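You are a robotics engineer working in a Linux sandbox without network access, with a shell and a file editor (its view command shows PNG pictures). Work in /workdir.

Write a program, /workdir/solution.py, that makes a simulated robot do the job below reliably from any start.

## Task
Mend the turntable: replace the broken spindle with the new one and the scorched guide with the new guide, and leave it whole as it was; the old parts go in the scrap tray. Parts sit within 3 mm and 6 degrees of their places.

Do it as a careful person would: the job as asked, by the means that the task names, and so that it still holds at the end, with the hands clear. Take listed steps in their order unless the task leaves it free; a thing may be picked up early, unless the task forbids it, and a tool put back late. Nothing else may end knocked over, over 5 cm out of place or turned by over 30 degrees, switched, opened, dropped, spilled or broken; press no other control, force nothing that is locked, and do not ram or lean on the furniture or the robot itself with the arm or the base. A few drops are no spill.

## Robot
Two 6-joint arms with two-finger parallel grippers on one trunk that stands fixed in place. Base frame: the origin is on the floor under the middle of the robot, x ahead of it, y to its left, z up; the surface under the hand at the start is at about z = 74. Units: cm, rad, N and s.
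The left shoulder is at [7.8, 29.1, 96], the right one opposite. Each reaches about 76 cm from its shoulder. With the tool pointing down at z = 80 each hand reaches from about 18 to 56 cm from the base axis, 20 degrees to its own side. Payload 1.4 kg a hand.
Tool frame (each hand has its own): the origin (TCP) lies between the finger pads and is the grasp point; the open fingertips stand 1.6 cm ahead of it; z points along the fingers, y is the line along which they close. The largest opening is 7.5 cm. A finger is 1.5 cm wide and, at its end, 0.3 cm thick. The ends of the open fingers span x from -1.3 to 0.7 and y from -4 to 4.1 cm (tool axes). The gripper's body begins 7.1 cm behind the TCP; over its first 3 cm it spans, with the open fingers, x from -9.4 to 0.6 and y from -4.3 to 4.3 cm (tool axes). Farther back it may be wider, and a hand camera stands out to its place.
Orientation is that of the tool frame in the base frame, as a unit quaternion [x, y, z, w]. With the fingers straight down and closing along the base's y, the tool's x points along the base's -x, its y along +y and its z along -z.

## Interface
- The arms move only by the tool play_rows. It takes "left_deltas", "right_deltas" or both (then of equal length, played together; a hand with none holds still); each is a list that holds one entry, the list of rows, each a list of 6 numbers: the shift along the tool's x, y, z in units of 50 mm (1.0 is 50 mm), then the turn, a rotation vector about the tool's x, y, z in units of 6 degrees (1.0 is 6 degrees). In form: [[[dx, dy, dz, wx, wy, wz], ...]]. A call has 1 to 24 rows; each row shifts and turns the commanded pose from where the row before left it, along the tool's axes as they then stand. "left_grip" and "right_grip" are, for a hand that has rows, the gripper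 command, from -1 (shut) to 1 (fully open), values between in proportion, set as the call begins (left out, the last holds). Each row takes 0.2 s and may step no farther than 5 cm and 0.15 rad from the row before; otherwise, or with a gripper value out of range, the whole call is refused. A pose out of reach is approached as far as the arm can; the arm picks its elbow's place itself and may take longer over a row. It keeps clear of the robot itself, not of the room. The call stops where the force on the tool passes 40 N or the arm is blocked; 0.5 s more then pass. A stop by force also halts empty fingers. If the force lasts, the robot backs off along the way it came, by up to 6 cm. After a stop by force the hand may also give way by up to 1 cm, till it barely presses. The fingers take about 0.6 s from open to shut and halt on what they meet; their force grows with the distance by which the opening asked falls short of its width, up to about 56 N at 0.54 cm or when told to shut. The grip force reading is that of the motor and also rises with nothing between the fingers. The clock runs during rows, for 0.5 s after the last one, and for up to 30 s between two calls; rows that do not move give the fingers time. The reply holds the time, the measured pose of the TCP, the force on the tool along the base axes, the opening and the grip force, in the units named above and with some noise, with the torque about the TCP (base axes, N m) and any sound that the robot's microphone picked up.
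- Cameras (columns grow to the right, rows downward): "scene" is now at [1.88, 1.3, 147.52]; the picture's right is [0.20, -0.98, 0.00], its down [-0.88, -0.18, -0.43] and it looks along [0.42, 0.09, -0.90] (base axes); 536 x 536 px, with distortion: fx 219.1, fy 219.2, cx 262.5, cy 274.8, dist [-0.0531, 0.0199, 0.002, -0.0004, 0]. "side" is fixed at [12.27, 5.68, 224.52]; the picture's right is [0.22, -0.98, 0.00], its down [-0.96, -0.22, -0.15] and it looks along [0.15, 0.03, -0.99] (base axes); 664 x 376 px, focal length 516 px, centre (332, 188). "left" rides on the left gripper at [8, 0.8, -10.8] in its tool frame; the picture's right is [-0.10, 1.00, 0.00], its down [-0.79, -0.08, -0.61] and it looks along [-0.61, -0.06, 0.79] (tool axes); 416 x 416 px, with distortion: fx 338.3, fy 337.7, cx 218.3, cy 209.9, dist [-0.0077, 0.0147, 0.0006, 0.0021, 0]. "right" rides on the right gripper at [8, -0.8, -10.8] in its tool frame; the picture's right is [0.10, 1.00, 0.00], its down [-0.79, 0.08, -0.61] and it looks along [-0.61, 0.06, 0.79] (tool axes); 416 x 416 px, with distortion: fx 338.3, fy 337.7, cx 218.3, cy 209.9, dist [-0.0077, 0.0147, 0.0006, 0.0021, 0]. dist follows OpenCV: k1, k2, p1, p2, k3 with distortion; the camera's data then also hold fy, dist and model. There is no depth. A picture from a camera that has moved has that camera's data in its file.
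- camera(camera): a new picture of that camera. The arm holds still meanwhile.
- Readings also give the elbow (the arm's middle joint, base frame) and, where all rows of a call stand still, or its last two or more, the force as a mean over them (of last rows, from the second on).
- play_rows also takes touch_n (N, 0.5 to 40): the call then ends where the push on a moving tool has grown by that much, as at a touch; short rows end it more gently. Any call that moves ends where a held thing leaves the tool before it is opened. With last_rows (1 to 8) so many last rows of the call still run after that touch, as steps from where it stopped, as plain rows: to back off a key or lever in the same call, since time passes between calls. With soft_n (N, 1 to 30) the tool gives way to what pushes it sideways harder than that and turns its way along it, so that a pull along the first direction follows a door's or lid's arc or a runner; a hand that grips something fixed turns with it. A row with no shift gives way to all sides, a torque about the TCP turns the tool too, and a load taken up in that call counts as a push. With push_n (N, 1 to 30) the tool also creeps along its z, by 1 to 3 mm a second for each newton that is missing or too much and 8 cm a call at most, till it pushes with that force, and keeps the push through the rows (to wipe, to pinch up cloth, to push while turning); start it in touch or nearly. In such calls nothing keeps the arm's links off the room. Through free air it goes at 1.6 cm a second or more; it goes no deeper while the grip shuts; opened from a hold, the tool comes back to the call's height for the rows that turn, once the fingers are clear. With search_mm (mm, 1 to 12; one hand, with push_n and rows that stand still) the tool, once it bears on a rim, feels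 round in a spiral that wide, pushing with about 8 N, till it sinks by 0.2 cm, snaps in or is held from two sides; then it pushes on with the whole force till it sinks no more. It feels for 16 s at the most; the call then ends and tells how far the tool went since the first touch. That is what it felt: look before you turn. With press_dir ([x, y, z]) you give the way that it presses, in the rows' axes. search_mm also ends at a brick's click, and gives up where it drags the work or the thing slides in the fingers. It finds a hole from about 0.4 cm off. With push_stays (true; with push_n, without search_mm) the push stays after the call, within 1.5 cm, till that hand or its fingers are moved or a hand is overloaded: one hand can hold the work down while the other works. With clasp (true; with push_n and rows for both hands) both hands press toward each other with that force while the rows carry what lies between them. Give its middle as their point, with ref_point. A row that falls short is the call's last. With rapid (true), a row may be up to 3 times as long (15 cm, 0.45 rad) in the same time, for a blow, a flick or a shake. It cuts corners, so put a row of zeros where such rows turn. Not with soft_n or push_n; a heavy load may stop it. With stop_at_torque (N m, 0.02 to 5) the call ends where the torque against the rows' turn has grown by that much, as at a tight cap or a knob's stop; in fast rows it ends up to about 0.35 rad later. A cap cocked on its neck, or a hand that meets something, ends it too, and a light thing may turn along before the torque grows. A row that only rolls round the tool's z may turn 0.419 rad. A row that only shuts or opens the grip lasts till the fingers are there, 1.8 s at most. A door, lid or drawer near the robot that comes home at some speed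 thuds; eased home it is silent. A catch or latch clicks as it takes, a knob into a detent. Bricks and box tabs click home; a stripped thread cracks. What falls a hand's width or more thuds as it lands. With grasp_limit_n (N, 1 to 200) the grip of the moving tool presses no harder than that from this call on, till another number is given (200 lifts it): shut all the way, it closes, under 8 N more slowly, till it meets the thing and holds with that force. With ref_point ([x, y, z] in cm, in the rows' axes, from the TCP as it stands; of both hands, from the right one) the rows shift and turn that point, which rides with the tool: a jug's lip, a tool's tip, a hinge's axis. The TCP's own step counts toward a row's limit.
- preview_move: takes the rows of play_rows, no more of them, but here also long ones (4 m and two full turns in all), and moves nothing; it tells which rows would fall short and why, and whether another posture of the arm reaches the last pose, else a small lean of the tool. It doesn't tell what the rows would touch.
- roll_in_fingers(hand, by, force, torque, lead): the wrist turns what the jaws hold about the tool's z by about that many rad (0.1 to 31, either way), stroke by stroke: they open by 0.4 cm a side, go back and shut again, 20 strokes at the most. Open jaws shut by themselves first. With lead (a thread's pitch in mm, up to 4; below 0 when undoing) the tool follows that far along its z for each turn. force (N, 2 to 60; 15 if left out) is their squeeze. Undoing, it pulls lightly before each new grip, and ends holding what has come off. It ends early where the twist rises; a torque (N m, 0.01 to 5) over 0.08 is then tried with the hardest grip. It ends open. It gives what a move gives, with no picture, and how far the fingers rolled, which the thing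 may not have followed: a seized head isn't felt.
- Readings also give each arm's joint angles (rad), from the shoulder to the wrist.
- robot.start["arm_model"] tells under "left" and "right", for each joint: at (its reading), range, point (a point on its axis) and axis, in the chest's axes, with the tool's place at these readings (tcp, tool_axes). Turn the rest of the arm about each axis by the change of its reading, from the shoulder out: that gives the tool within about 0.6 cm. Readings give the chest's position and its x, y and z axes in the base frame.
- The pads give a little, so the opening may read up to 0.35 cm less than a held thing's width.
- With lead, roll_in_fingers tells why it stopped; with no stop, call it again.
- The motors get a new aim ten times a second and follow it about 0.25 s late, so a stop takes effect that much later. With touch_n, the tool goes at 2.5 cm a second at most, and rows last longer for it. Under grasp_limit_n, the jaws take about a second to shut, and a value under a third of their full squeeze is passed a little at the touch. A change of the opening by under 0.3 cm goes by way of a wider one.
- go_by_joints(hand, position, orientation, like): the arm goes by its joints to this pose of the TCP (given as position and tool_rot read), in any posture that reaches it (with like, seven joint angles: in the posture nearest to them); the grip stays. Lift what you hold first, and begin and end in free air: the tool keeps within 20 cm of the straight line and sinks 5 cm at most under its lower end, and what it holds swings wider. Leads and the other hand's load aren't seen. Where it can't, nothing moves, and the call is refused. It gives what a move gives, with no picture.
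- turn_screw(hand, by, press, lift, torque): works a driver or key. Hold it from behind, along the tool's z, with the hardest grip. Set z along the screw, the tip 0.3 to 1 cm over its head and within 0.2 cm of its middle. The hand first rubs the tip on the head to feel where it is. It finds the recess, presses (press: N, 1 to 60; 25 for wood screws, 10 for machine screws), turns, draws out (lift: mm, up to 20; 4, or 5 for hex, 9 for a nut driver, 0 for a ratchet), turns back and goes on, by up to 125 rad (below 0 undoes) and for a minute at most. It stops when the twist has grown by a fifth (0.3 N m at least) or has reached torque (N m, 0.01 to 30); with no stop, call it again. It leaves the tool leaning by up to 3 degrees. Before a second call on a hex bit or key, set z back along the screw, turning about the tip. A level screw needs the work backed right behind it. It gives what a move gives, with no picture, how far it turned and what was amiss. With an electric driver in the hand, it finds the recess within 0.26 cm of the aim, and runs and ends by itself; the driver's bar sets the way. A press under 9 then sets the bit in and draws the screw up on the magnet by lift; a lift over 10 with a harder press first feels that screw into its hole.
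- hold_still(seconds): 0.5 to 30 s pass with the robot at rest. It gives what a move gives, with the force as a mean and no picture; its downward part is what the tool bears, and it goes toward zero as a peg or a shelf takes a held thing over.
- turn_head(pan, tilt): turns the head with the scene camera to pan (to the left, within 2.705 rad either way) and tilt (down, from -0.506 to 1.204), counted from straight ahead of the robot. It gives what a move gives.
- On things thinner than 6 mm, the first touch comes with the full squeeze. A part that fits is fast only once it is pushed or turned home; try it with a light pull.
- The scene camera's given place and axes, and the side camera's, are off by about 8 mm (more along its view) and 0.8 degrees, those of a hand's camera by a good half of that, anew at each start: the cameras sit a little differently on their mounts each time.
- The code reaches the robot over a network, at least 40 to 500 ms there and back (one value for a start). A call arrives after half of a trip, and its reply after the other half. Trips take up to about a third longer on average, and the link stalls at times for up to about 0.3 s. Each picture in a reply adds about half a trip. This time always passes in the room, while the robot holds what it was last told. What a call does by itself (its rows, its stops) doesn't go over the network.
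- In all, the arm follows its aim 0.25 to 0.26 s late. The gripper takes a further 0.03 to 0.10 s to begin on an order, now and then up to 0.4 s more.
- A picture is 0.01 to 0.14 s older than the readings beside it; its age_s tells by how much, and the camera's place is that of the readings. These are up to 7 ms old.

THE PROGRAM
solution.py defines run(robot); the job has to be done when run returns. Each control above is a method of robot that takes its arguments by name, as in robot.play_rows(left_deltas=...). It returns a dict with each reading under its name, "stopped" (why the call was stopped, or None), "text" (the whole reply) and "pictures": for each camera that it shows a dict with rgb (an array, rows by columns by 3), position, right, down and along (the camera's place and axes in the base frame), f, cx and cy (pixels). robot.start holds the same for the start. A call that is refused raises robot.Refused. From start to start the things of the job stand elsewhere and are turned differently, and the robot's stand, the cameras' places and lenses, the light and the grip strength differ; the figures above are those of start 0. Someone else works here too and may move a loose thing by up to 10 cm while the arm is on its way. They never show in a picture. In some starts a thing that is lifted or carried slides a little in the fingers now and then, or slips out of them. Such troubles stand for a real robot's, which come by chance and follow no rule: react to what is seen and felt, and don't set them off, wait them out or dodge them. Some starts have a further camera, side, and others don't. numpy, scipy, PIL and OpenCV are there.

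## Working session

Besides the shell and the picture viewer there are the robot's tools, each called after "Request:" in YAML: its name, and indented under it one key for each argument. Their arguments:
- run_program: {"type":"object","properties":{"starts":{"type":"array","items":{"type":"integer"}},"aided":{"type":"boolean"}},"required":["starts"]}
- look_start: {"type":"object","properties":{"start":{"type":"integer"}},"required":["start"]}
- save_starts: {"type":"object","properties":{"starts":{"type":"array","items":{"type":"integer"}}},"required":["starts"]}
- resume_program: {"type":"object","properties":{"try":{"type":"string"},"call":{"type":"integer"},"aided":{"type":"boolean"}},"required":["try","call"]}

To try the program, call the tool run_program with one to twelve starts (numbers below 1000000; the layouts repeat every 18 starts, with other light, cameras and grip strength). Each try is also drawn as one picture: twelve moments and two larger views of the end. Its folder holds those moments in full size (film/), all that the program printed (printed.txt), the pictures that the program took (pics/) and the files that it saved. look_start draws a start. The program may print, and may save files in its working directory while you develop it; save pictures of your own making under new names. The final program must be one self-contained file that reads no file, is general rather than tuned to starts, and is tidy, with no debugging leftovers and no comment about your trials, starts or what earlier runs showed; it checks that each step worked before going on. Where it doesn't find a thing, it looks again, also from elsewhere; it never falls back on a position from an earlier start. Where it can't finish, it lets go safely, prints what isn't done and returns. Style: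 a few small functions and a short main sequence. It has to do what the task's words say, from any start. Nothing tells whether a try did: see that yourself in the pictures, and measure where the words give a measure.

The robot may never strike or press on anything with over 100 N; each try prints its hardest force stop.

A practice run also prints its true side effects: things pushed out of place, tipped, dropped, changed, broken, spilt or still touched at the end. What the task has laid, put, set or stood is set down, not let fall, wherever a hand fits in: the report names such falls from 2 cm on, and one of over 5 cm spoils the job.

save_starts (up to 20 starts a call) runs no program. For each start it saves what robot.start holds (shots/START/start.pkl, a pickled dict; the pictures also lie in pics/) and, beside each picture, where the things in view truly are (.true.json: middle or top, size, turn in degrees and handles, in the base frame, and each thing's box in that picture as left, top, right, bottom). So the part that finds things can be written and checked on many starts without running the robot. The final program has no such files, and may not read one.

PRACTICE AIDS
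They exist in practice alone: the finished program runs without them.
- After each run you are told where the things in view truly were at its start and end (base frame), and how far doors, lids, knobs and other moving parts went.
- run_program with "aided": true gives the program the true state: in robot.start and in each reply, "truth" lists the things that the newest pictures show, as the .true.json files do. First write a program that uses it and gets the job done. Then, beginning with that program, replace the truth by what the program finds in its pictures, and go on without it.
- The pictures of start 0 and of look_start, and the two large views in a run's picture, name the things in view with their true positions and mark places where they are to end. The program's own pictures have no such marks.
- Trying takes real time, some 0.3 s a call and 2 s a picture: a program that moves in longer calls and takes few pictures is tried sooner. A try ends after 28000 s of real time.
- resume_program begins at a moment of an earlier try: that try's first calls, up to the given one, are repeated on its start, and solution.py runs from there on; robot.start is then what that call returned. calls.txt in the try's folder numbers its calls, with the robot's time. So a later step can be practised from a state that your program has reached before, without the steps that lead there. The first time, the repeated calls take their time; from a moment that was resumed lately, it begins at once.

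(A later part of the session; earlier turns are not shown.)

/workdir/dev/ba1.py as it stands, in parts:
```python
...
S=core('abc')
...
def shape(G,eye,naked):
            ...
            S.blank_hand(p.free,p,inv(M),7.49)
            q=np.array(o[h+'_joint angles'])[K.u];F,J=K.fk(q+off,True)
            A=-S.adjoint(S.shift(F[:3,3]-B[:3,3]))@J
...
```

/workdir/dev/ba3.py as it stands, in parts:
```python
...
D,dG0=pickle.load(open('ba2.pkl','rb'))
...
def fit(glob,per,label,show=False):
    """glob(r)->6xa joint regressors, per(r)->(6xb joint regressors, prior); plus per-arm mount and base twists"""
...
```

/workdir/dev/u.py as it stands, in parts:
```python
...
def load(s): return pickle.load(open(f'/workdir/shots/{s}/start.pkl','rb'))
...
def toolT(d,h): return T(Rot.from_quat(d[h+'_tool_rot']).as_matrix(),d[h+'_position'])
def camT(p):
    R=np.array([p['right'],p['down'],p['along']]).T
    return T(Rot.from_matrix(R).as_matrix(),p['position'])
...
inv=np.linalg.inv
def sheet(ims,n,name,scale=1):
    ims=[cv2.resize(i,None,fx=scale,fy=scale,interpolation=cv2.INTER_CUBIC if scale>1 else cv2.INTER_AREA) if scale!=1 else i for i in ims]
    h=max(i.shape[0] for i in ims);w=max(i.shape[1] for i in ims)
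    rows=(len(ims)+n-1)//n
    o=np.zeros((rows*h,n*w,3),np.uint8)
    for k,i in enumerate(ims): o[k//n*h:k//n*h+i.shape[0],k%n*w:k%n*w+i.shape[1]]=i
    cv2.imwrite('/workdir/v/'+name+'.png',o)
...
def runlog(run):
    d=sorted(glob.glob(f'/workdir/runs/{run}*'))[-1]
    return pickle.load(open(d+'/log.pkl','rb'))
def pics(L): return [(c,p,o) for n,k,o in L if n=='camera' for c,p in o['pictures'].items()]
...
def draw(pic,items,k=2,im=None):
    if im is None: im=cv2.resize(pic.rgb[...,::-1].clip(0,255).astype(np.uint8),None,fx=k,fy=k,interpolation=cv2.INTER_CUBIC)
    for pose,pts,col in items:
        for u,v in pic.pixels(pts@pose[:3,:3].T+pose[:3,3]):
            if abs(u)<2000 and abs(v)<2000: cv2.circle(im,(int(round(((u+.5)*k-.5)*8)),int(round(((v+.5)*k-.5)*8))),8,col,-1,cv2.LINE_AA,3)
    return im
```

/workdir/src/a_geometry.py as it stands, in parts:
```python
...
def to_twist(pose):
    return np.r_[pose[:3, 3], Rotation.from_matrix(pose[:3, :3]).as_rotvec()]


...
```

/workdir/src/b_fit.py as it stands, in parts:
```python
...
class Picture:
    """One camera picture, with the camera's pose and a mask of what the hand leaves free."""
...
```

```bash
cd /workdir/dev; cat > ba4.py <<'E'
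import ba3
from ba3 import *
# drop tray samples
for r in D:
    n=150+(120 if r['run']=='011' else 30)+12
    i=np.flatnonzero(r['found']);r['w']=r['w']*(i<n)
    if r['run']!='011': r['w']=r['w']*((i<150)|(i>=180))
fit(Z,P0,'offsets',1)
sag=lambda r:np.diag(r['tau'])[:,1:5]
fit(sag,P0,'sag',1)
full=lambda r:np.c_[sag(r),np.diag(np.tanh(r['tau']/.05))[:,3:],np.diag(r['lag']*57.3)]
fit(full,P0,'full',1)
qm=np.array([0,.5,1.5,1,1.57,0])
fit(full,lambda r:(np.c_[I,np.diag(r['q']-qm)],np.r_[np.full(6,.05),np.full(6,.03)]),'gain',1)
fit(full,lambda r:(np.c_[I,np.diag(np.sin(r['q']*2)),np.diag(np.cos(r['q']*2))],np.r_[np.full(6,.05),np.full(12,.01)]),'harm',0)
ba3.EXTRA=np.array([.2,.2,.2,.01,.01,.01,.3,.3,.3,.01,.01,.01])
fit(full,P0,'frames',1)
E
time python ba4.py
```

```text
offsets px [1.98 3.48 5.62] tcp mad [0.36 0.3  0.39 0.58 0.97 0.39]
{'xf': 14.63, 'ys': 14.65, 'zt': 78.96, 'lip': 0.27, 'rt': 9.34, 'dy': 3.03, 'dz': 78.84, 'tx': 11.5, 'ty': 12.5, 'bx': 11.5, 'by': 12.5}
glob []
('011', 'left')          [ 0.1  -1.13  1.94 -2.87 -1.66 -3.68] 
('011', 'right')         [-0.01 -0.65  1.83 -1.41  0.63  3.08] 
('012_start14', 'left')  [ 0.88 -0.86  1.71 -2.64  2.01 -0.07] 
('012_start14', 'right') [-1.4   0.28  0.8   0.51 -1.26  4.21] 
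('012_start3', 'left')   [-0.83  1.28 -0.62  1.1  -0.82 -2.15] 
('012_start3', 'right')  [-1.17  1.89 -0.51  1.27 -1.17 -1.46] 
('012_start5', 'left')   [-1.35  2.36 -0.23  1.18 -1.06 -1.92] 
('012_start5', 'right')  [ 0.33  1.39 -0.29 -0.55  0.16 -3.74] 
('012_start8', 'left')   [ 0.03  0.37  0.73 -0.6   0.33  1.3 ] 
('012_start8', 'right')  [-0.47  2.88 -1.62  1.69  0.76 -1.87] 
sag px [1.96 3.46 5.18] tcp mad [0.34 0.29 0.41 0.66 0.83 0.39]
{'xf': 14.71, 'ys': 14.68, 'zt': 79.04, 'lip': 0.3, 'rt': 9.37, 'dy': 3.04, 'dz': 78.89, 'tx': 11.5, 'ty': 12.5, 'bx': 11.5, 'by': 12.5}
glob [ 0.07 -0.04  0.45  0.54]
('011', 'left')          [ 0.05 -1.92  2.13 -2.8  -1.77 -3.74] 
('011', 'right')         [-0.04 -1.59  2.13 -1.47  0.61  2.98] 
('012_start14', 'left')  [ 1.01 -1.78  2.04 -2.67  2.08  0.09] 
('012_start14', 'right') [-1.41 -0.78  1.28  0.38 -1.33  4.18] 
('012_start3', 'left')   [-0.78  0.38 -0.21  0.99 -0.8  -2.04] 
('012_start3', 'right')  [-1.16  0.94 -0.04  1.04 -1.14 -1.49] 
('012_start5', 'left')   [-1.37  1.4   0.4   0.88 -1.21 -2.01] 
('012_start5', 'right')  [ 0.33  0.42  0.36 -0.83  0.06 -3.69] 
('012_start8', 'left')   [ 0.06 -0.6   1.23 -0.88  0.3   1.29] 
('012_start8', 'right')  [-0.49  2.02 -1.26  1.64  0.61 -1.92] 
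full px [1.89 3.35 5.14] tcp mad [0.33 0.29 0.39 0.69 0.78 0.35]
{'xf': 14.7, 'ys': 14.67, 'zt': 79.08, 'lip': 0.34, 'rt': 9.35, 'dy': 3.04, 'dz': 78.94, 'tx': 11.5, 'ty': 12.5, 'bx': 11.5, 'by': 12.5}
glob [ 0.07 -0.03  0.36  0.39  0.15  0.06  0.13  0.35  0.02 -0.01  0.03  0.01 -0.01]
('011', 'left')          [ 0.1  -1.9   1.98 -2.87 -1.79 -3.66] 
('011', 'right')         [-0.04 -1.49  1.87 -1.48  0.59  2.95] 
('012_start14', 'left')  [ 1.1  -1.66  1.72 -2.59  2.14  0.17] 
('012_start14', 'right') [-1.35 -0.71  1.14  0.23 -1.28  4.32] 
('012_start3', 'left')   [-0.74  0.55 -0.58  1.08 -0.79 -2.06] 
('012_start3', 'right')  [-1.23  0.96 -0.27  1.07 -1.19 -1.57] 
('012_start5', 'left')   [-1.22  1.42  0.17  0.91 -1.1  -1.94] 
('012_start5', 'right')  [ 0.35  0.36  0.23 -0.88  0.08 -3.58] 
('012_start8', 'left')   [ 0.07 -0.48  0.93 -0.86  0.33  1.31] 
('012_start8', 'right')  [-0.47  1.89 -1.21  1.44  0.58 -1.85] 
gain px [1.28 2.7  4.66] tcp mad [0.34 0.24 0.34 0.77 0.72 0.43]
{'xf': 14.57, 'ys': 14.64, 'zt': 79.58, 'lip': 0.38, 'rt': 9.37, 'dy': 3.0, 'dz': 79.47, 'tx': 11.5, 'ty': 12.5, 'bx': 11.5, 'by': 12.5}
glob [ 0.12  0.02  0.15  1.44  0.15  0.06 -0.25  0.31  0.02 -0.    0.01  0.    0.  ]
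('011', 'left')          [-0.61 -2.47  1.   -1.86 -1.89 -3.6   1.07  1.39  0.92  0.25  0.75 -0.36] 
('011', 'right')         [-0.5  -2.43  1.46 -0.96  0.52  2.68  0.45  0.1   0.38  0.34  0.68 -0.32] 
('012_start14', 'left')  [ 1.13 -2.23  0.57 -1.51  2.17  0.01 -0.11  0.18 -0.01 -0.54  0.4  -0.09] 
('012_start14', 'right') [-0.91 -0.42 -1.45  2.23 -1.26  4.38 -0.63 -1.24 -0.72 -1.64  0.34  0.03] 
('012_start3', 'left')   [-0.51 -0.21 -1.13  1.27 -0.72 -1.93 -0.31 -1.7  -0.61 -0.45  1.42  0.04] 
('012_start3', 'right')  [-0.05  0.76 -1.86  2.07 -0.97 -1.27 -1.35 -1.14 -0.1  -0.39  0.56 -0.09] 
('012_start5', 'left')   [-0.48  0.97 -1.08  2.09 -0.84 -1.89 -0.87 -0.19 -0.12 -1.05  0.67 -0.05] 
('012_start5', 'right')  [ 0.98 -0.55 -0.57 -0.17  0.18 -3.42 -1.   -0.96 -0.28 -0.47  0.62 -0.03] 
('012_start8', 'left')   [-0.12 -0.81 -0.43  0.19  0.32  1.18  0.12 -0.38  0.27  0.08  0.87 -0.18] 
('012_start8', 'right')  [ 0.7   0.83 -2.1   1.99  0.9  -1.63 -1.64 -2.3  -0.72 -0.67  1.03  0.05] 
harm px [1.17 2.61 4.21] tcp mad [0.33 0.25 0.32 0.72 0.71 0.44]
frames px [1.04 2.49 4.74] tcp mad [0.23 0.24 0.34 0.65 0.46 0.27]
{'xf': 14.5, 'ys': 14.54, 'zt': 79.46, 'lip': 0.5, 'rt': 9.36, 'dy': 2.96, 'dz': 79.4, 'tx': 11.5, 'ty': 12.5, 'bx': 11.5, 'by': 12.5}
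glob [ 0.07 -0.01  0.36  0.63  0.16  0.05  0.06  0.35  0.02  0.01  0.02  0.01  0.03]
('011', 'left')          [-0.55 -0.63  0.73 -2.96 -1.84 -3.77] [ 0.08  0.01  0.04  0.19 -0.18  0.14 -0.87 -0.22  0.5   0.6  -0.51  0.02]
('011', 'right')         [ 0.01 -1.68  1.3  -1.29  0.39  2.9 ] [ 0.01 -0.06  0.03 -0.21  0.06  0.15 -0.11 -0.11  0.22 -0.6  -0.25  0.  ]
('012_start14', 'left')  [ 0.69  0.18  0.95 -2.79  2.37 -0.07] [-0.38  0.1   0.27  0.39  0.27 -0.06 -0.77 -0.16 -0.03 -0.56 -1.56 -0.03]
('012_start14', 'right') [-0.1   0.27  0.66  1.01 -1.43  5.23] [-0.09  0.04 -0.2   0.23 -0.33  0.18  0.96 -0.25 -0.3   0.11 -1.14 -0.  ]
('012_start3', 'left')   [-0.7   0.14  0.11  1.39 -0.79 -2.01] [-0.13  0.06  0.19  0.06 -0.13  0.04  0.56 -0.44 -0.2  -0.43 -0.52  0.03]
('012_start3', 'right')  [-0.34  0.72  0.6   1.39 -1.37 -0.65] [-0.1  -0.05  0.51  0.11 -0.15  0.01  0.81  0.11  0.36 -0.19 -1.13 -0.01]
('012_start5', 'left')   [ 0.07  0.22  0.93  1.51 -1.1  -0.4 ] [-0.18 -0.07  0.21 -0.39  0.    0.06  0.86  0.04 -0.2   0.25 -1.2  -0.  ]
('012_start5', 'right')  [ 0.5   0.48  0.52 -0.58  0.15 -3.18] [-0.16  0.02  0.1   0.16  0.15 -0.14  0.19  0.3   0.04  0.1  -1.19  0.02]
('012_start8', 'left')   [-0.03 -0.06  0.63 -0.37  0.23  1.  ] [-0.23  0.15  0.04  0.2   0.19 -0.14  0.1  -0.15 -0.17 -0.48 -0.66  0.  ]
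('012_start8', 'right')  [ 0.09 -0.15  0.56  1.84  0.73 -1.24] [-0.29  0.04  0.39  0.19  0.18 -0.07  0.92  0.36 -0.27  0.19 -0.8   0.  ]
real	0m8.932s
user	0m8.858s
sys	0m0.159s
```

```bash
cd /workdir/dev; cat > ba5.py <<'E'
from ba1 import *
for run in ['011','012_start3']:
    L=runlog(run)
    for h in ['left','right']:
        P=[(camT(p),o['state']) for c_,p,o in pics(L) if c_==h]
        Ms=[inv(toolT(o,h))@C for C,o in P]
        t=np.array([S.to_twist(inv(Ms[0])@M) for M in Ms]);print(run,h,t.std(0)*[1,1,1,57,57,57])
print({k:v for k,v in pics(L)[3][1].items() if k!='rgb'})
print({k:v for k,v in pics(L)[40][1].items() if k!='rgb'})
print({k:v for k,v in pics(runlog('011'))[3][1].items() if k!='rgb'})
print(L[0][2]['arm_model']['left'])
print([ (o['chest position'],o['chest axes']) for n,k,o in L if n=='play_rows'][::20])
E
python ba5.py
```

```text
011 left [0.02 0.03 0.02 0.11 0.07 0.07]
011 right [0.03 0.03 0.03 0.07 0.08 0.07]
012_start3 left [0.07 0.04 0.03 0.06 0.11 0.13]
012_start3 right [0.04 0.03 0.04 0.09 0.09 0.09]
{'position': array([23.52, 20.11, 97.79]), 'right': array([ 0.58,  0.79, -0.19]), 'down': array([ 0.43, -0.1 ,  0.89]), 'along': array([ 0.69, -0.6 , -0.41]), 'f': 338.3, 'cx': 218.3, 'cy': 209.9, 'fy': 337.7, 'dist': array([-0.01,  0.01,  0.  ,  0.  ,  0.  ]), 'model': 'radial', 'age_s': 0.113}
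{'position': array([ 47.85, -23.28, 107.93]), 'right': array([-0.76, -0.51, -0.4 ]), 'down': array([-0.62,  0.36,  0.7 ]), 'along': array([-0.21,  0.78, -0.59]), 'f': 338.3, 'cx': 218.3, 'cy': 209.9, 'fy': 337.7, 'dist': array([-0.01,  0.01,  0.  ,  0.  ,  0.  ]), 'model': 'radial', 'age_s': 0.115}
{'position': array([28.64, 13.94, 99.77]), 'right': array([ 0.23,  0.9 , -0.36]), 'down': array([0.79, 0.05, 0.61]), 'along': array([ 0.57, -0.43, -0.7 ]), 'f': 338.3, 'cx': 218.3, 'cy': 209.9, 'fy': 337.7, 'dist': array([-0.01,  0.01,  0.  ,  0.  ,  0.  ]), 'model': 'radial', 'age_s': 0.125}
{'at': [0.71419, 0.18692, 0.0, 1.45735, 1.49418, 1.56137, 0.70459], 'range': [[-2.58309, 3.01942], [-1.53589, 2.05949], [0.0, 0.0], [0.03491, 3.05433], [-1.53589, 1.53589], [0.03491, 3.10669], [-2.05949, 2.05949]], 'point': [[6.0, 30.0, -4.09], [7.51, 28.69, 0.0], [7.51, 28.69, 0.0], [11.22, 25.48, 25.94], [30.01, 9.18, 30.13], [33.02, 6.58, 22.74], [30.02, 9.14, 19.2]], 'axis': [[0.0, 0.0, -1.0], [0.655, 0.7557, 0.0], [0.0, 0.0, 0.0], [0.655, 0.7557, 0.0], [0.655, 0.7557, 0.0], [0.7556, -0.655, 0.0031], [0.0038, 0.0091, 1.0]], 'slides': [False, False, False, False, False, False, False], 'tcp': [25.57, 9.06, 6.11], 'tool_axes': [[-0.9999, 0.0096, 0.0037], [0.0096, 0.9999, -0.0092], [-0.0038, -0.0091, -1.0]]}
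[([-0.01, -0.0, 96.01], [[1.0, 0.0, 0.0], [0.0, 1.0, 0.0], [0.0, 0.0, 1.0]]), ([-0.01, -0.0, 96.01], [[1.0, 0.0, 0.0], [0.0, 1.0, 0.0], [0.0, 0.0, 1.0]]), ([-0.01, -0.0, 96.01], [[1.0, 0.0, 0.0], [0.0, 1.0, 0.0], [0.0, 0.0, 1.0]]), ([-0.01, -0.0, 96.01], [[1.0, 0.0, 0.0], [0.0, 1.0, 0.0], [0.0, 0.0, 1.0]])]
```

```bash
cd /workdir/dev; sed -i "s/q=np.array(o\[h+'_joint angles'\])\[K.u\];F,J/q=K.ik(p.pose@inv(M0),np.array(o[h+'_joint angles'])[K.u]);F,J/; s/^G=np.array.*/G=np.array([14.53,14.74,79.3,.3,9.56,3.03,79.2,11.5,12.5,11.5,12.5])/" ba1.py; python ba1.py; python ba2.py | tail -1; cat > ba4.py <<'E'
import ba3
from ba3 import *
for r in D:
    n=150+(120 if r['run']=='011' else 30)+12
    i=np.flatnonzero(r['found'])
    if r['run']!='011': r['w']=r['w']*((i<150)|(i>=180))
fit(Z,P0,'offsets',1)
sag=lambda r:np.diag(r['tau'])[:,1:5]
full=lambda r:np.c_[sag(r),np.diag(np.tanh(r['tau']/.05))[:,3:],np.diag(r['lag']*57.3)]
fit(full,P0,'full',1)
for r in D[:64]: print(r['h'][0],np.degrees(r['q']).round(0),np.degrees(r['dq']).round(1),np.degrees(r['lag']).round(1),r['tau'][1:5].round(1))
E
python ba4.py
```

```text
011 left mount sd [0.01 0.01 0.   0.05 0.03 0.02] off [ 0.3 -2.1  1.2 -1.5 -1.4 -3.3] share [0.64 0.75 0.85 0.94]
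011 right mount sd [0.01 0.01 0.01 0.03 0.05 0.01] off [ 0.  -1.6  1.5 -0.3  0.8  3. ] share [0.61 0.69 0.72 0.92]
012_start3 left mount sd [0.01 0.01 0.   0.04 0.02 0.03] off [-1.   0.2  0.9 -0.1 -1.  -2.2] share [0.58 0.7  0.75 0.86]
012_start3 right mount sd [0.01 0.   0.01 0.02 0.03 0.02] off [-1.2  1.2 -0.2  1.3 -0.8 -1.8] share [0.6  0.68 0.76 0.92]
012_start8 left mount sd [0.01 0.01 0.01 0.04 0.04 0.02] off [-0.3 -0.6  1.6 -1.   0.1  1.1] share [0.67 0.71 0.76 0.84]
012_start8 right mount sd [0.   0.   0.   0.02 0.02 0.01] off [-0.7  0.7  0.7  0.2  0.7 -2.2] share [0.56 0.69 0.76 0.92]
012_start5 left mount sd [0.01 0.01 0.01 0.05 0.03 0.02] off [-1.2  0.3  1.5  0.5 -0.8 -1.8] share [0.56 0.74 0.79 0.94]
012_start5 right mount sd [0.01 0.01 0.   0.03 0.03 0.02] off [ 0.1 -0.2  0.9 -1.   0.3 -3.7] share [0.6  0.72 0.77 0.98]
012_start14 left mount sd [0.01 0.01 0.01 0.02 0.03 0.02] off [ 1.  -1.4  1.8 -2.7  2.1  0.1] share [0.57 0.7  0.75 0.92]
012_start14 right mount sd [0.01 0.01 0.   0.04 0.06 0.02] off [-1.5  0.1  0.7  0.7 -1.2  3.9] share [0.6  0.69 0.76 0.82]
0.20553246926190244 {'xf': 14.58, 'ys': 14.73, 'zt': 79.39, 'lip': 0.15, 'rt': 9.51, 'dy': 3.1, 'dz': 79.2, 'tx': 11.5, 'ty': 12.5, 'bx': 11.5, 'by': 12.5}
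offsets px [1.89 3.38 5.25] tcp mad [0.29 0.31 0.36 0.65 0.7  0.35]
{'xf': 14.56, 'ys': 14.71, 'zt': 79.29, 'lip': 0.3, 'rt': 9.32, 'dy': 3.07, 'dz': 79.17, 'tx': 11.22, 'ty': 12.45, 'bx': 11.5, 'by': 12.5}
glob []
('011', 'left')          [ 0.02 -1.62  2.02 -2.86 -1.8  -3.49] 
('011', 'right')         [ 0.02 -0.87  1.66 -1.17  0.57  3.16] 
('012_start14', 'left')  [ 0.93 -1.16  1.56 -2.53  2.02  0.02] 
('012_start14', 'right') [-1.54  0.59 -0.13  1.17 -1.44  4.12] 
('012_start3', 'left')   [-0.88  0.95 -0.66  1.19 -0.92 -2.08] 
('012_start3', 'right')  [-1.38  1.95 -1.2   1.85 -1.31 -1.58] 
('012_start5', 'left')   [-1.2   1.48  0.08  1.27 -0.87 -1.69] 
('012_start5', 'right')  [ 0.09  0.73 -0.16 -0.35  0.08 -3.69] 
('012_start8', 'left')   [-0.18 -0.1   0.82 -0.48  0.13  1.14] 
('012_start8', 'right')  [-0.63  2.52 -2.01  2.19  0.69 -2.12] 
full px [1.61 3.05 5.1 ] tcp mad [0.25 0.3  0.37 0.61 0.63 0.3 ]
{'xf': 14.64, 'ys': 14.71, 'zt': 79.39, 'lip': 0.34, 'rt': 9.34, 'dy': 3.08, 'dz': 79.22, 'tx': 11.26, 'ty': 12.5, 'bx': 11.5, 'by': 12.5}
glob [ 0.07 -0.08  0.44  0.73  0.09  0.04  0.06  0.36  0.04  0.02  0.06 -0.    0.16]
('011', 'left')          [ 0.05 -2.21  2.1  -2.59 -1.9  -3.56] 
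('011', 'right')         [-0.02 -1.67  1.8  -1.01  0.55  3.06] 
('012_start14', 'left')  [ 1.09 -1.95  1.87 -2.46  2.07  0.2 ] 
('012_start14', 'right') [-1.47 -0.41  0.54  0.9  -1.44  4.17] 
('012_start3', 'left')   [-0.86  0.31 -0.43  1.28 -0.95 -2.1 ] 
('012_start3', 'right')  [-1.51  1.09 -0.82  1.87 -1.45 -1.79] 
('012_start5', 'left')   [-1.12  0.87  0.38  1.22 -0.94 -1.63] 
('012_start5', 'right')  [ 0.08 -0.35  0.86 -0.83 -0.11 -3.67] 
('012_start8', 'left')   [-0.17 -0.84  1.23 -0.67  0.11  1.1 ] 
('012_start8', 'right')  [-0.54  1.43 -1.14  1.89  0.69 -2.1 ] 
l [27.  2. 95. 71. 75. 69.] [ 0.4  0.8 -1.9  1.5  0.4  0.3] [ 0.2  0.4  0.8 -0.6  0.8 -0.8] [5.9 5.5 0.5 0.2]
l [ 51.  23.  95.  60. 114.   5.] [ 0.6  0.5 -0.7  0.8  0.3  0.7] [-0.4 -0.9 -0.9  1.  -0.8  0.5] [ 8.4  5.1  0.2 -0.2]
l [36. 26. 93. 56. 87. 74.] [-0.8 -0.4 -0.1  0.4 -1.7 -1.5] [ 0.4  1.4 -0.7  0.4  0.7 -0.5] [8.9 5.2 0.3 0.1]
l [25. 25. 94. 52. 70. 19.] [ 0.1  0.   0.1 -0.1  0.3  0.2] [ 0.5 -0.5  1.2 -0.8  0.7  0.6] [8.8 5.2 0.3 0.2]
l [ 26. -12. 127.  44.  73.  89.] [ 0.7  0.  -1.6  1.9  0.6  0.7] [-0.6  0.5 -0.7 -0.4 -0.8 -0.9] [4.  5.8 0.8 0.3]
l [ 25.   6. 116.  42.  72.  51.] [ 0.  -0.1 -0.1  0.3  0.2 -0.1] [ 0.4 -0.9  0.9  0.6  0.8  0.6] [6.3 5.4 0.6 0.3]
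l [ 46.  35.  92.  59. 114. -65.] [ 0.5  0.8 -0.8  0.9  0.5 -0.4] [-0.2  1.5 -0.8  0.5 -0.6  0.7] [ 9.4  4.6 -0.  -0.3]
l [ 59.  15. 120.  32. 119. -49.] [ 0.6  0.3 -0.3  0.5  0.4  0.7] [-0.1  1.4 -1.2  1.  -0.8 -0.5] [ 7.   4.8  0.5 -0.4]
l [ 48.  31.  82.  72. 106.  91.] [ 0.8 -0.  -0.9  1.  -0.1  0.5] [ 0.5  1.3 -0.7  0.5  0.6 -0.2] [ 9.4  5.   0.  -0.1]
l [ 12.  14. 119.  38.  69.  71.] [ 1.5 -1.7  0.3  0.8  2.7  3.6] [0.2 0.4 0.  0.  0.8 0.7] [6.8 4.8 0.4 0.3]
l [ 29.  33.  79.  70.  90. -52.] [-0.1 -0.5  0.9 -0.6  0.1  0.5] [ 0.   1.2 -0.3  0.2 -0.3  0.8] [ 9.6  5.1  0.1 -0.1]
l [ 32.   1. 118.  44.  94. -12.] [ 0.7 -0.3 -1.4  2.5  1.2  1. ] [-0.2  0.5 -0.6  0.7 -0.3 -0.6] [ 5.6  5.5  0.6 -0.1]
l [ 10.  -7. 126.  48.  66. -63.] [-0.5 -0.8 -0.1  0.8  0.1 -0.2] [ 0.6 -0.4  0.  -0.8  1.1  0.8] [4.4 5.4 0.5 0.2]
l [ 61.  11. 114.  47. 119. -41.] [ 0.4  0.2 -0.8  1.2 -0.2  0.2] [-0.2 -1.3  1.9 -1.4 -0.7 -0.8] [ 6.7  5.1  0.3 -0.4]
l [20. 24. 95. 50. 87. 31.] [ 0.8 -1.2  1.3 -0.6  1.4  0.8] [ 0.  -1.4  0.   0.2  0.6 -0.8] [8.8 5.3 0.4 0.1]
l [ 53. -14. 117.  59. 111. -36.] [ 1.4  1.  -1.8  1.9  0.9  1.4] [-0.   0.7 -0.8 -0.9 -0.4  0.8] [ 3.7  5.7  0.6 -0.3]
l [ 51.  19.  90.  65. 105.  24.] [ 0.9  0.8 -1.1  0.8  0.6  0.7] [ 0.3 -0.9  1.  -0.5  0.6 -0.4] [ 8.1  5.3  0.3 -0.1]
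l [ 8. 32. 78. 80. 65. 41.] [-0.6 -0.6  1.2 -0.6 -0.1 -0.6] [ 0.2 -0.9  0.8 -0.8  0.9 -0.2] [ 9.3  4.8 -0.2  0.3]
l [ 20.  -2. 113.  56.  78. -20.] [-0.3 -0.3 -0.7  1.2  0.1  0.1] [-0.3  0.4 -0.6  0.6 -0.5  0.4] [5.2 5.5 0.5 0.1]
l [ 36. -12. 104.  64.  80.  92.] [ 1.2  1.4 -2.9  1.9  1.   1.1] [-0.3  0.3  1.1 -0.7 -0.4 -0.8] [4.1 5.8 0.9 0.2]
l [37. 19. 88. 72. 96.  6.] [ 1.   1.2 -2.7  2.7  1.1  1.6] [-0.3 -1.   0.1  0.1 -0.6  0.3] [ 7.9  5.2  0.1 -0.1]
l [  2.  14. 113.  54.  47.  -3.] [-0.5 -0.5  0.5 -0.   0.  -0.3] [ 0.1 -0.9 -0.8  0.6  1.1  0.3] [6.7 4.7 0.1 0.4]
l [ 52.   4. 107.  62. 106. 108.] [ 1.  -0.2 -0.7  1.1  0.3  0. ] [ 0.  -1.1  1.5 -0.9 -0.3 -0.8] [ 6.   5.4  0.4 -0.1]
l [29. 32. 77. 72. 95. 21.] [ 0.9 -1.   1.5 -0.8  1.2  0.9] [ 0.2 -1.7  1.6 -0.9  0.5  0.5] [ 9.6  5.1  0.1 -0. ]
l [ 47.   8. 126.  23. 111. -47.] [ 0.6  0.1 -0.2  0.4  0.6  0.4] [-0.3  0.9 -0.7  0.9 -0.6  0.6] [ 6.3  5.1  0.7 -0.3]
l [  0.  -7. 114.  63.  57.  29.] [-0.5 -0.4 -1.   1.6  0.2 -0.4] [ 0.4  0.5 -0.7 -0.7  0.5 -0.4] [4.3 5.4 0.4 0.4]
l [33. 23. 82. 75. 82. 44.] [ 0.5  0.6 -1.   0.6  0.3  0.8] [-0.1 -1.4  1.4 -0.8 -0.6 -0.5] [8.4 5.2 0.1 0.2]
l [13.  9. 91. 78. 65. 82.] [ 0.4 -0.3 -0.8  0.9  0.6  0.2] [ 0.3  0.4 -0.2 -0.7  0.5 -0.6] [6.5 5.3 0.2 0.4]
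l [23. 23. 89. 63. 86. 70.] [ 1.  -0.8  0.8 -0.5  1.5  0.8] [-0.1 -1.3  0.9  0.8 -0.7  0.4] [8.6 5.3 0.3 0.1]
l [ 12. -17. 125.  46.  72. -50.] [ 0.  -0.6 -0.7  1.3  0.3  0. ] [ 0.1 -0.  -0.4 -0.9  0.3  0.4] [3.5 5.9 0.8 0.1]
l [34. 30. 76. 72. 86. 44.] [-0.2  0.5 -0.6  0.3 -0.2 -0.3] [-0.3 -1.3  1.  -0.5  0.5 -0.8] [9.4 5.2 0.2 0.1]
l [ 48.   3. 119.  46. 107. -99.] [ 1.5  1.  -1.6  1.8  1.4  1.1] [ 0.4  0.5 -0.2  0.5 -0.3  0.6] [ 5.8  5.3  0.5 -0.3]
r [ 25.  -4. 108.  60.  62.   8.] [-0.8 -0.  -0.1  0.6 -0.5 -1.2] [-0.1  1.  -0.5  0.1  0.7 -0.2] [5.1 5.6 0.5 0.3]
r [ 50.  15. 103.  40.  93. -15.] [ 1.1 -0.   0.1 -0.   1.3  3.2] [-0.4 -1.1  1.3  0.9 -1.1  0.5] [ 7.8  5.7  0.8 -0.1]
r [35. 35. 68. 64. 67. 10.] [-0.  -0.1  0.3 -0.2  0.  -0.1] [ 0.1 -1.1  1.  -0.6  0.8 -0.8] [10.3  5.5  0.4  0.3]
r [ 29.  14.  97.  52.  64. -48.] [-0.1  0.1 -0.3  0.4  0.1  0. ] [ 0.4  1.1 -0.7  0.6  0.8  0.8] [7.7 5.6 0.6 0.2]
r [57. 30. 66. 74. 98.  9.] [ 0.4  1.2 -2.8  2.4  0.2  1.7] [-0.1 -1.2  1.3 -1.  -1.  -0.9] [ 9.6  5.4  0.4 -0.1]
r [ 32.  47.  52.  80.  68. -55.] [-0.  -0.3  0.6 -0.4  0.1  0.4] [-0.  -1.3  1.4 -1.1  0.9  0.7] [11.4  5.2  0.1  0.2]
r [ 70.  12.  96.  55. 113. -22.] [ 0.3  0.2 -0.4  0.4  0.  -0.1] [-0.1  1.  -0.7 -0.2 -0.9 -0.6] [ 7.4  5.6  0.6 -0.3]
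r [ 67.   4. 126.  23. 121. -58.] [-0.9 -1.3  0.2  0.4 -1.4 -2.7] [ 0.4  1.2 -0.5  0.8 -1.   0.7] [ 6.   5.4  0.9 -0.3]
r [ 70.  12. 124.  21. 121. -49.] [-0.9 -1.5  0.6  0.3 -1.3 -3. ] [-0.3 -0.5  1.   0.2  0.7 -0.8] [ 6.8  5.1  0.8 -0.3]
r [ 38.  16. 101.  48.  73.  76.] [-0.5  1.7 -3.8  3.9 -0.3 -1.2] [ 0.3  1.5 -1.   0.7  0.7 -0.8] [7.8 5.5 0.6 0.3]
r [44. 17. 74. 75. 83. 40.] [-0.6  0.6 -1.6  1.4 -0.5 -0.8] [-0.4 -0.7  0.9 -0.8 -0.8  0.4] [7.9 5.5 0.5 0.1]
r [ 35.  18.  82.  66.  76. -57.] [ 0.1  0.1 -0.6  0.6  0.2 -0.3] [ 0.1  1.1 -1.2  1.1  0.5  0.5] [8.2 5.6 0.5 0.1]
r [ 55.  -2. 113.  42.  97. -10.] [ 0.7  0.7 -1.3  1.1  0.5  0.3] [-0.5  1.3 -0.6  0.4 -1.  -1.1] [ 5.6  5.9  0.9 -0.1]
r [ 51.   8.  87.  63.  91. -88.] [ 0.4  0.4 -0.5  0.3  0.3  0.4] [ 0.2 -0.9  0.9 -0.9  0.5  0.5] [ 6.9  5.8  0.8 -0.1]
r [ 14.  24.  74.  80.  55. -45.] [-0.1  0.5 -1.1  0.7  0.1 -0. ] [ 0.3 -0.7  0.1 -0.2  1.1 -0.8] [8.6 5.2 0.2 0.3]
r [ 53.  18. 100.  47.  91. -82.] [ 0.2  0.3 -0.7  0.9  0.4 -0.5] [-0.2  1.4 -0.8  0.8 -0.6  0.8] [ 8.1  5.5  0.6 -0.1]
r [ 60.  30.  81.  52.  92. -69.] [ 0.1 -0.5  1.2 -1.1 -0.1  0.1] [-0.3 -1.3  0.8 -0.4 -0.3 -0.8] [ 9.9  5.7  0.6 -0.1]
r [ 41.  27.  78.  60.  79. -62.] [-0.3  0.8 -1.2  0.8 -0.4 -1.3] [-0.2  1.7  0.3 -0.3  0.8 -1.2] [9.5 5.6 0.5 0. ]
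r [ 33.   4. 123.  22.  74.  82.] [ 1.2 -0.8 -3.6  6.1  1.5  2.2] [-0.3  1.4 -1.2  1.1 -0.8 -1. ] [6.3 5.7 1.  0.2]
r [ 70.  45.  66.  75. 125. -35.] [-0.  -1.2  2.  -1.5  0.4 -3.2] [-0.2  1.  -0.4  0.5 -1.   0.6] [10.9  5.  -0.1 -0.4]
r [ 36.  12.  95.  54.  75. -90.] [ 0.2  0.6 -0.9  0.6  0.2  0.2] [-0.2  1.1  0.7 -0.6  0.9  0.3] [7.6 5.8 0.7 0.1]
r [ 41.  35.  74.  66.  73. -55.] [ 0.   0.1 -0.2  0.1  0.2  0.2] [-0.3 -1.1  1.4 -0.9  1.1 -0.7] [10.1  5.3  0.3  0.1]
r [48. 36. 68. 67. 75. 58.] [-0.   0.2 -0.5  0.5  0.   0.1] [-0.4  1.8 -1.1  0.8 -0.7 -0.9] [10.4  5.5  0.4  0.2]
r [ 69.  37.  80.  55. 125.  -1.] [ 0.1 -0.1  0.3 -0.3  0.2 -0.4] [-0.2  1.5 -0.4  0.7 -1.1  0.7] [10.3  5.3  0.3 -0.4]
r [ 57.   8. 117.  30. 102. -38.] [-1.8 -0.5  0.2 -0.2 -2.3 -4.5] [ 0.2  0.8 -0.5  0.5  0.6  0.4] [ 6.7  5.6  0.8 -0.2]
r [ 61.  19.  66.  81. 106. -33.] [ 0.2  0.1 -0.4  0.4  0.1  0.2] [-0.5 -0.7  0.9 -0.8 -1.  -0.9] [ 8.   5.3  0.5 -0.2]
r [  62.    0.   88.   69.  107. -102.] [ 0.3 -0.5  0.1  0.3  0.2  0.4] [ 0.4  1.2 -1.   0.8  1.1  0.6] [ 5.8  5.7  0.8 -0.3]
r [ 26.  38.  63.  75.  61. -55.] [-0.2 -0.7  1.2 -0.8 -0.1  0.5] [ 0.3 -0.1 -0.9  0.7  1.3 -0.9] [10.5  5.3  0.2  0.2]
r [ 49.  38.  71.  66.  94. 102.] [ 0.3  1.3 -2.4  2.1  0.4  0.9] [-0.3 -1.1  0.8 -0.7 -0.7 -1.1] [10.6  5.4  0.4  0. ]
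r [ 58.  17. 100.  38. 103. -63.] [ 0.1  0.2 -0.2 -0.   0.  -0.2] [ 0.1  1.5 -1.2  0.9  1.   0.9] [ 8.3  5.8  0.8 -0.2]
r [ 52.  39.  58.  74.  95. -70.] [ 0.2 -0.4  0.8 -0.5  0.2  0.1] [ 0.3 -0.1 -1.1  0.2  0.9  0.6] [10.7  5.5  0.4 -0.1]
r [  62.   -7.  124.   36.  107. -102.] [ 0.3  0.1 -0.5  0.7  0.2  0.1] [-0.4  1.1 -0.8  0.8 -0.6  0.9] [ 4.8  5.9  0.9 -0.2]
```

View /workdir/v/a.png

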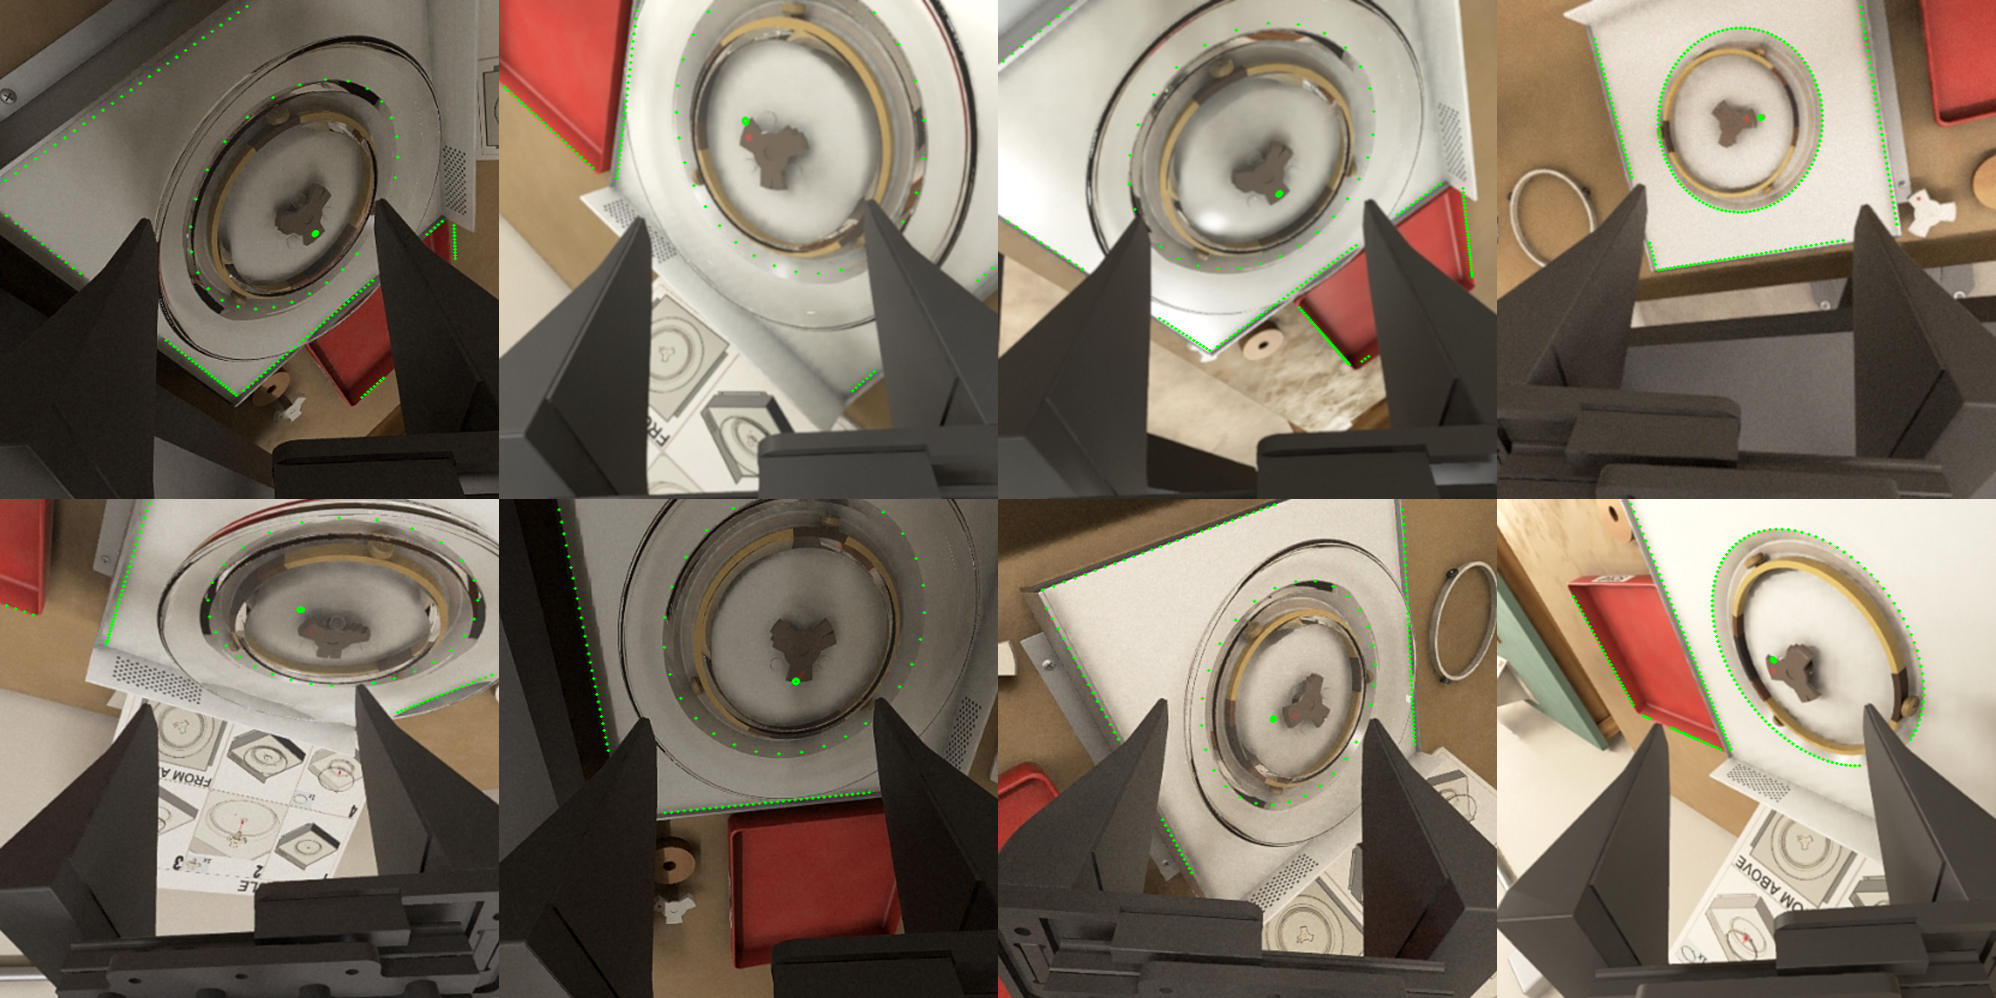

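```bash
cd /workdir/dev; cat > t.py <<'E'
from ba1 import *
D=pickle.load(open('ba1.pkl','rb'))
P=pics(runlog('011'))
ims=[]
for i in [9,19,41,50]:
    r=D[i];p=S.Picture(P[i][1]);E=shape(G,r['eye'],True)
    ims.append(draw(p,[(r['pose'],E.points[::3],(0,255,0))],2.2))
sheet(ims,2,'a')
E
python t.py
```

```text
(no output)
```

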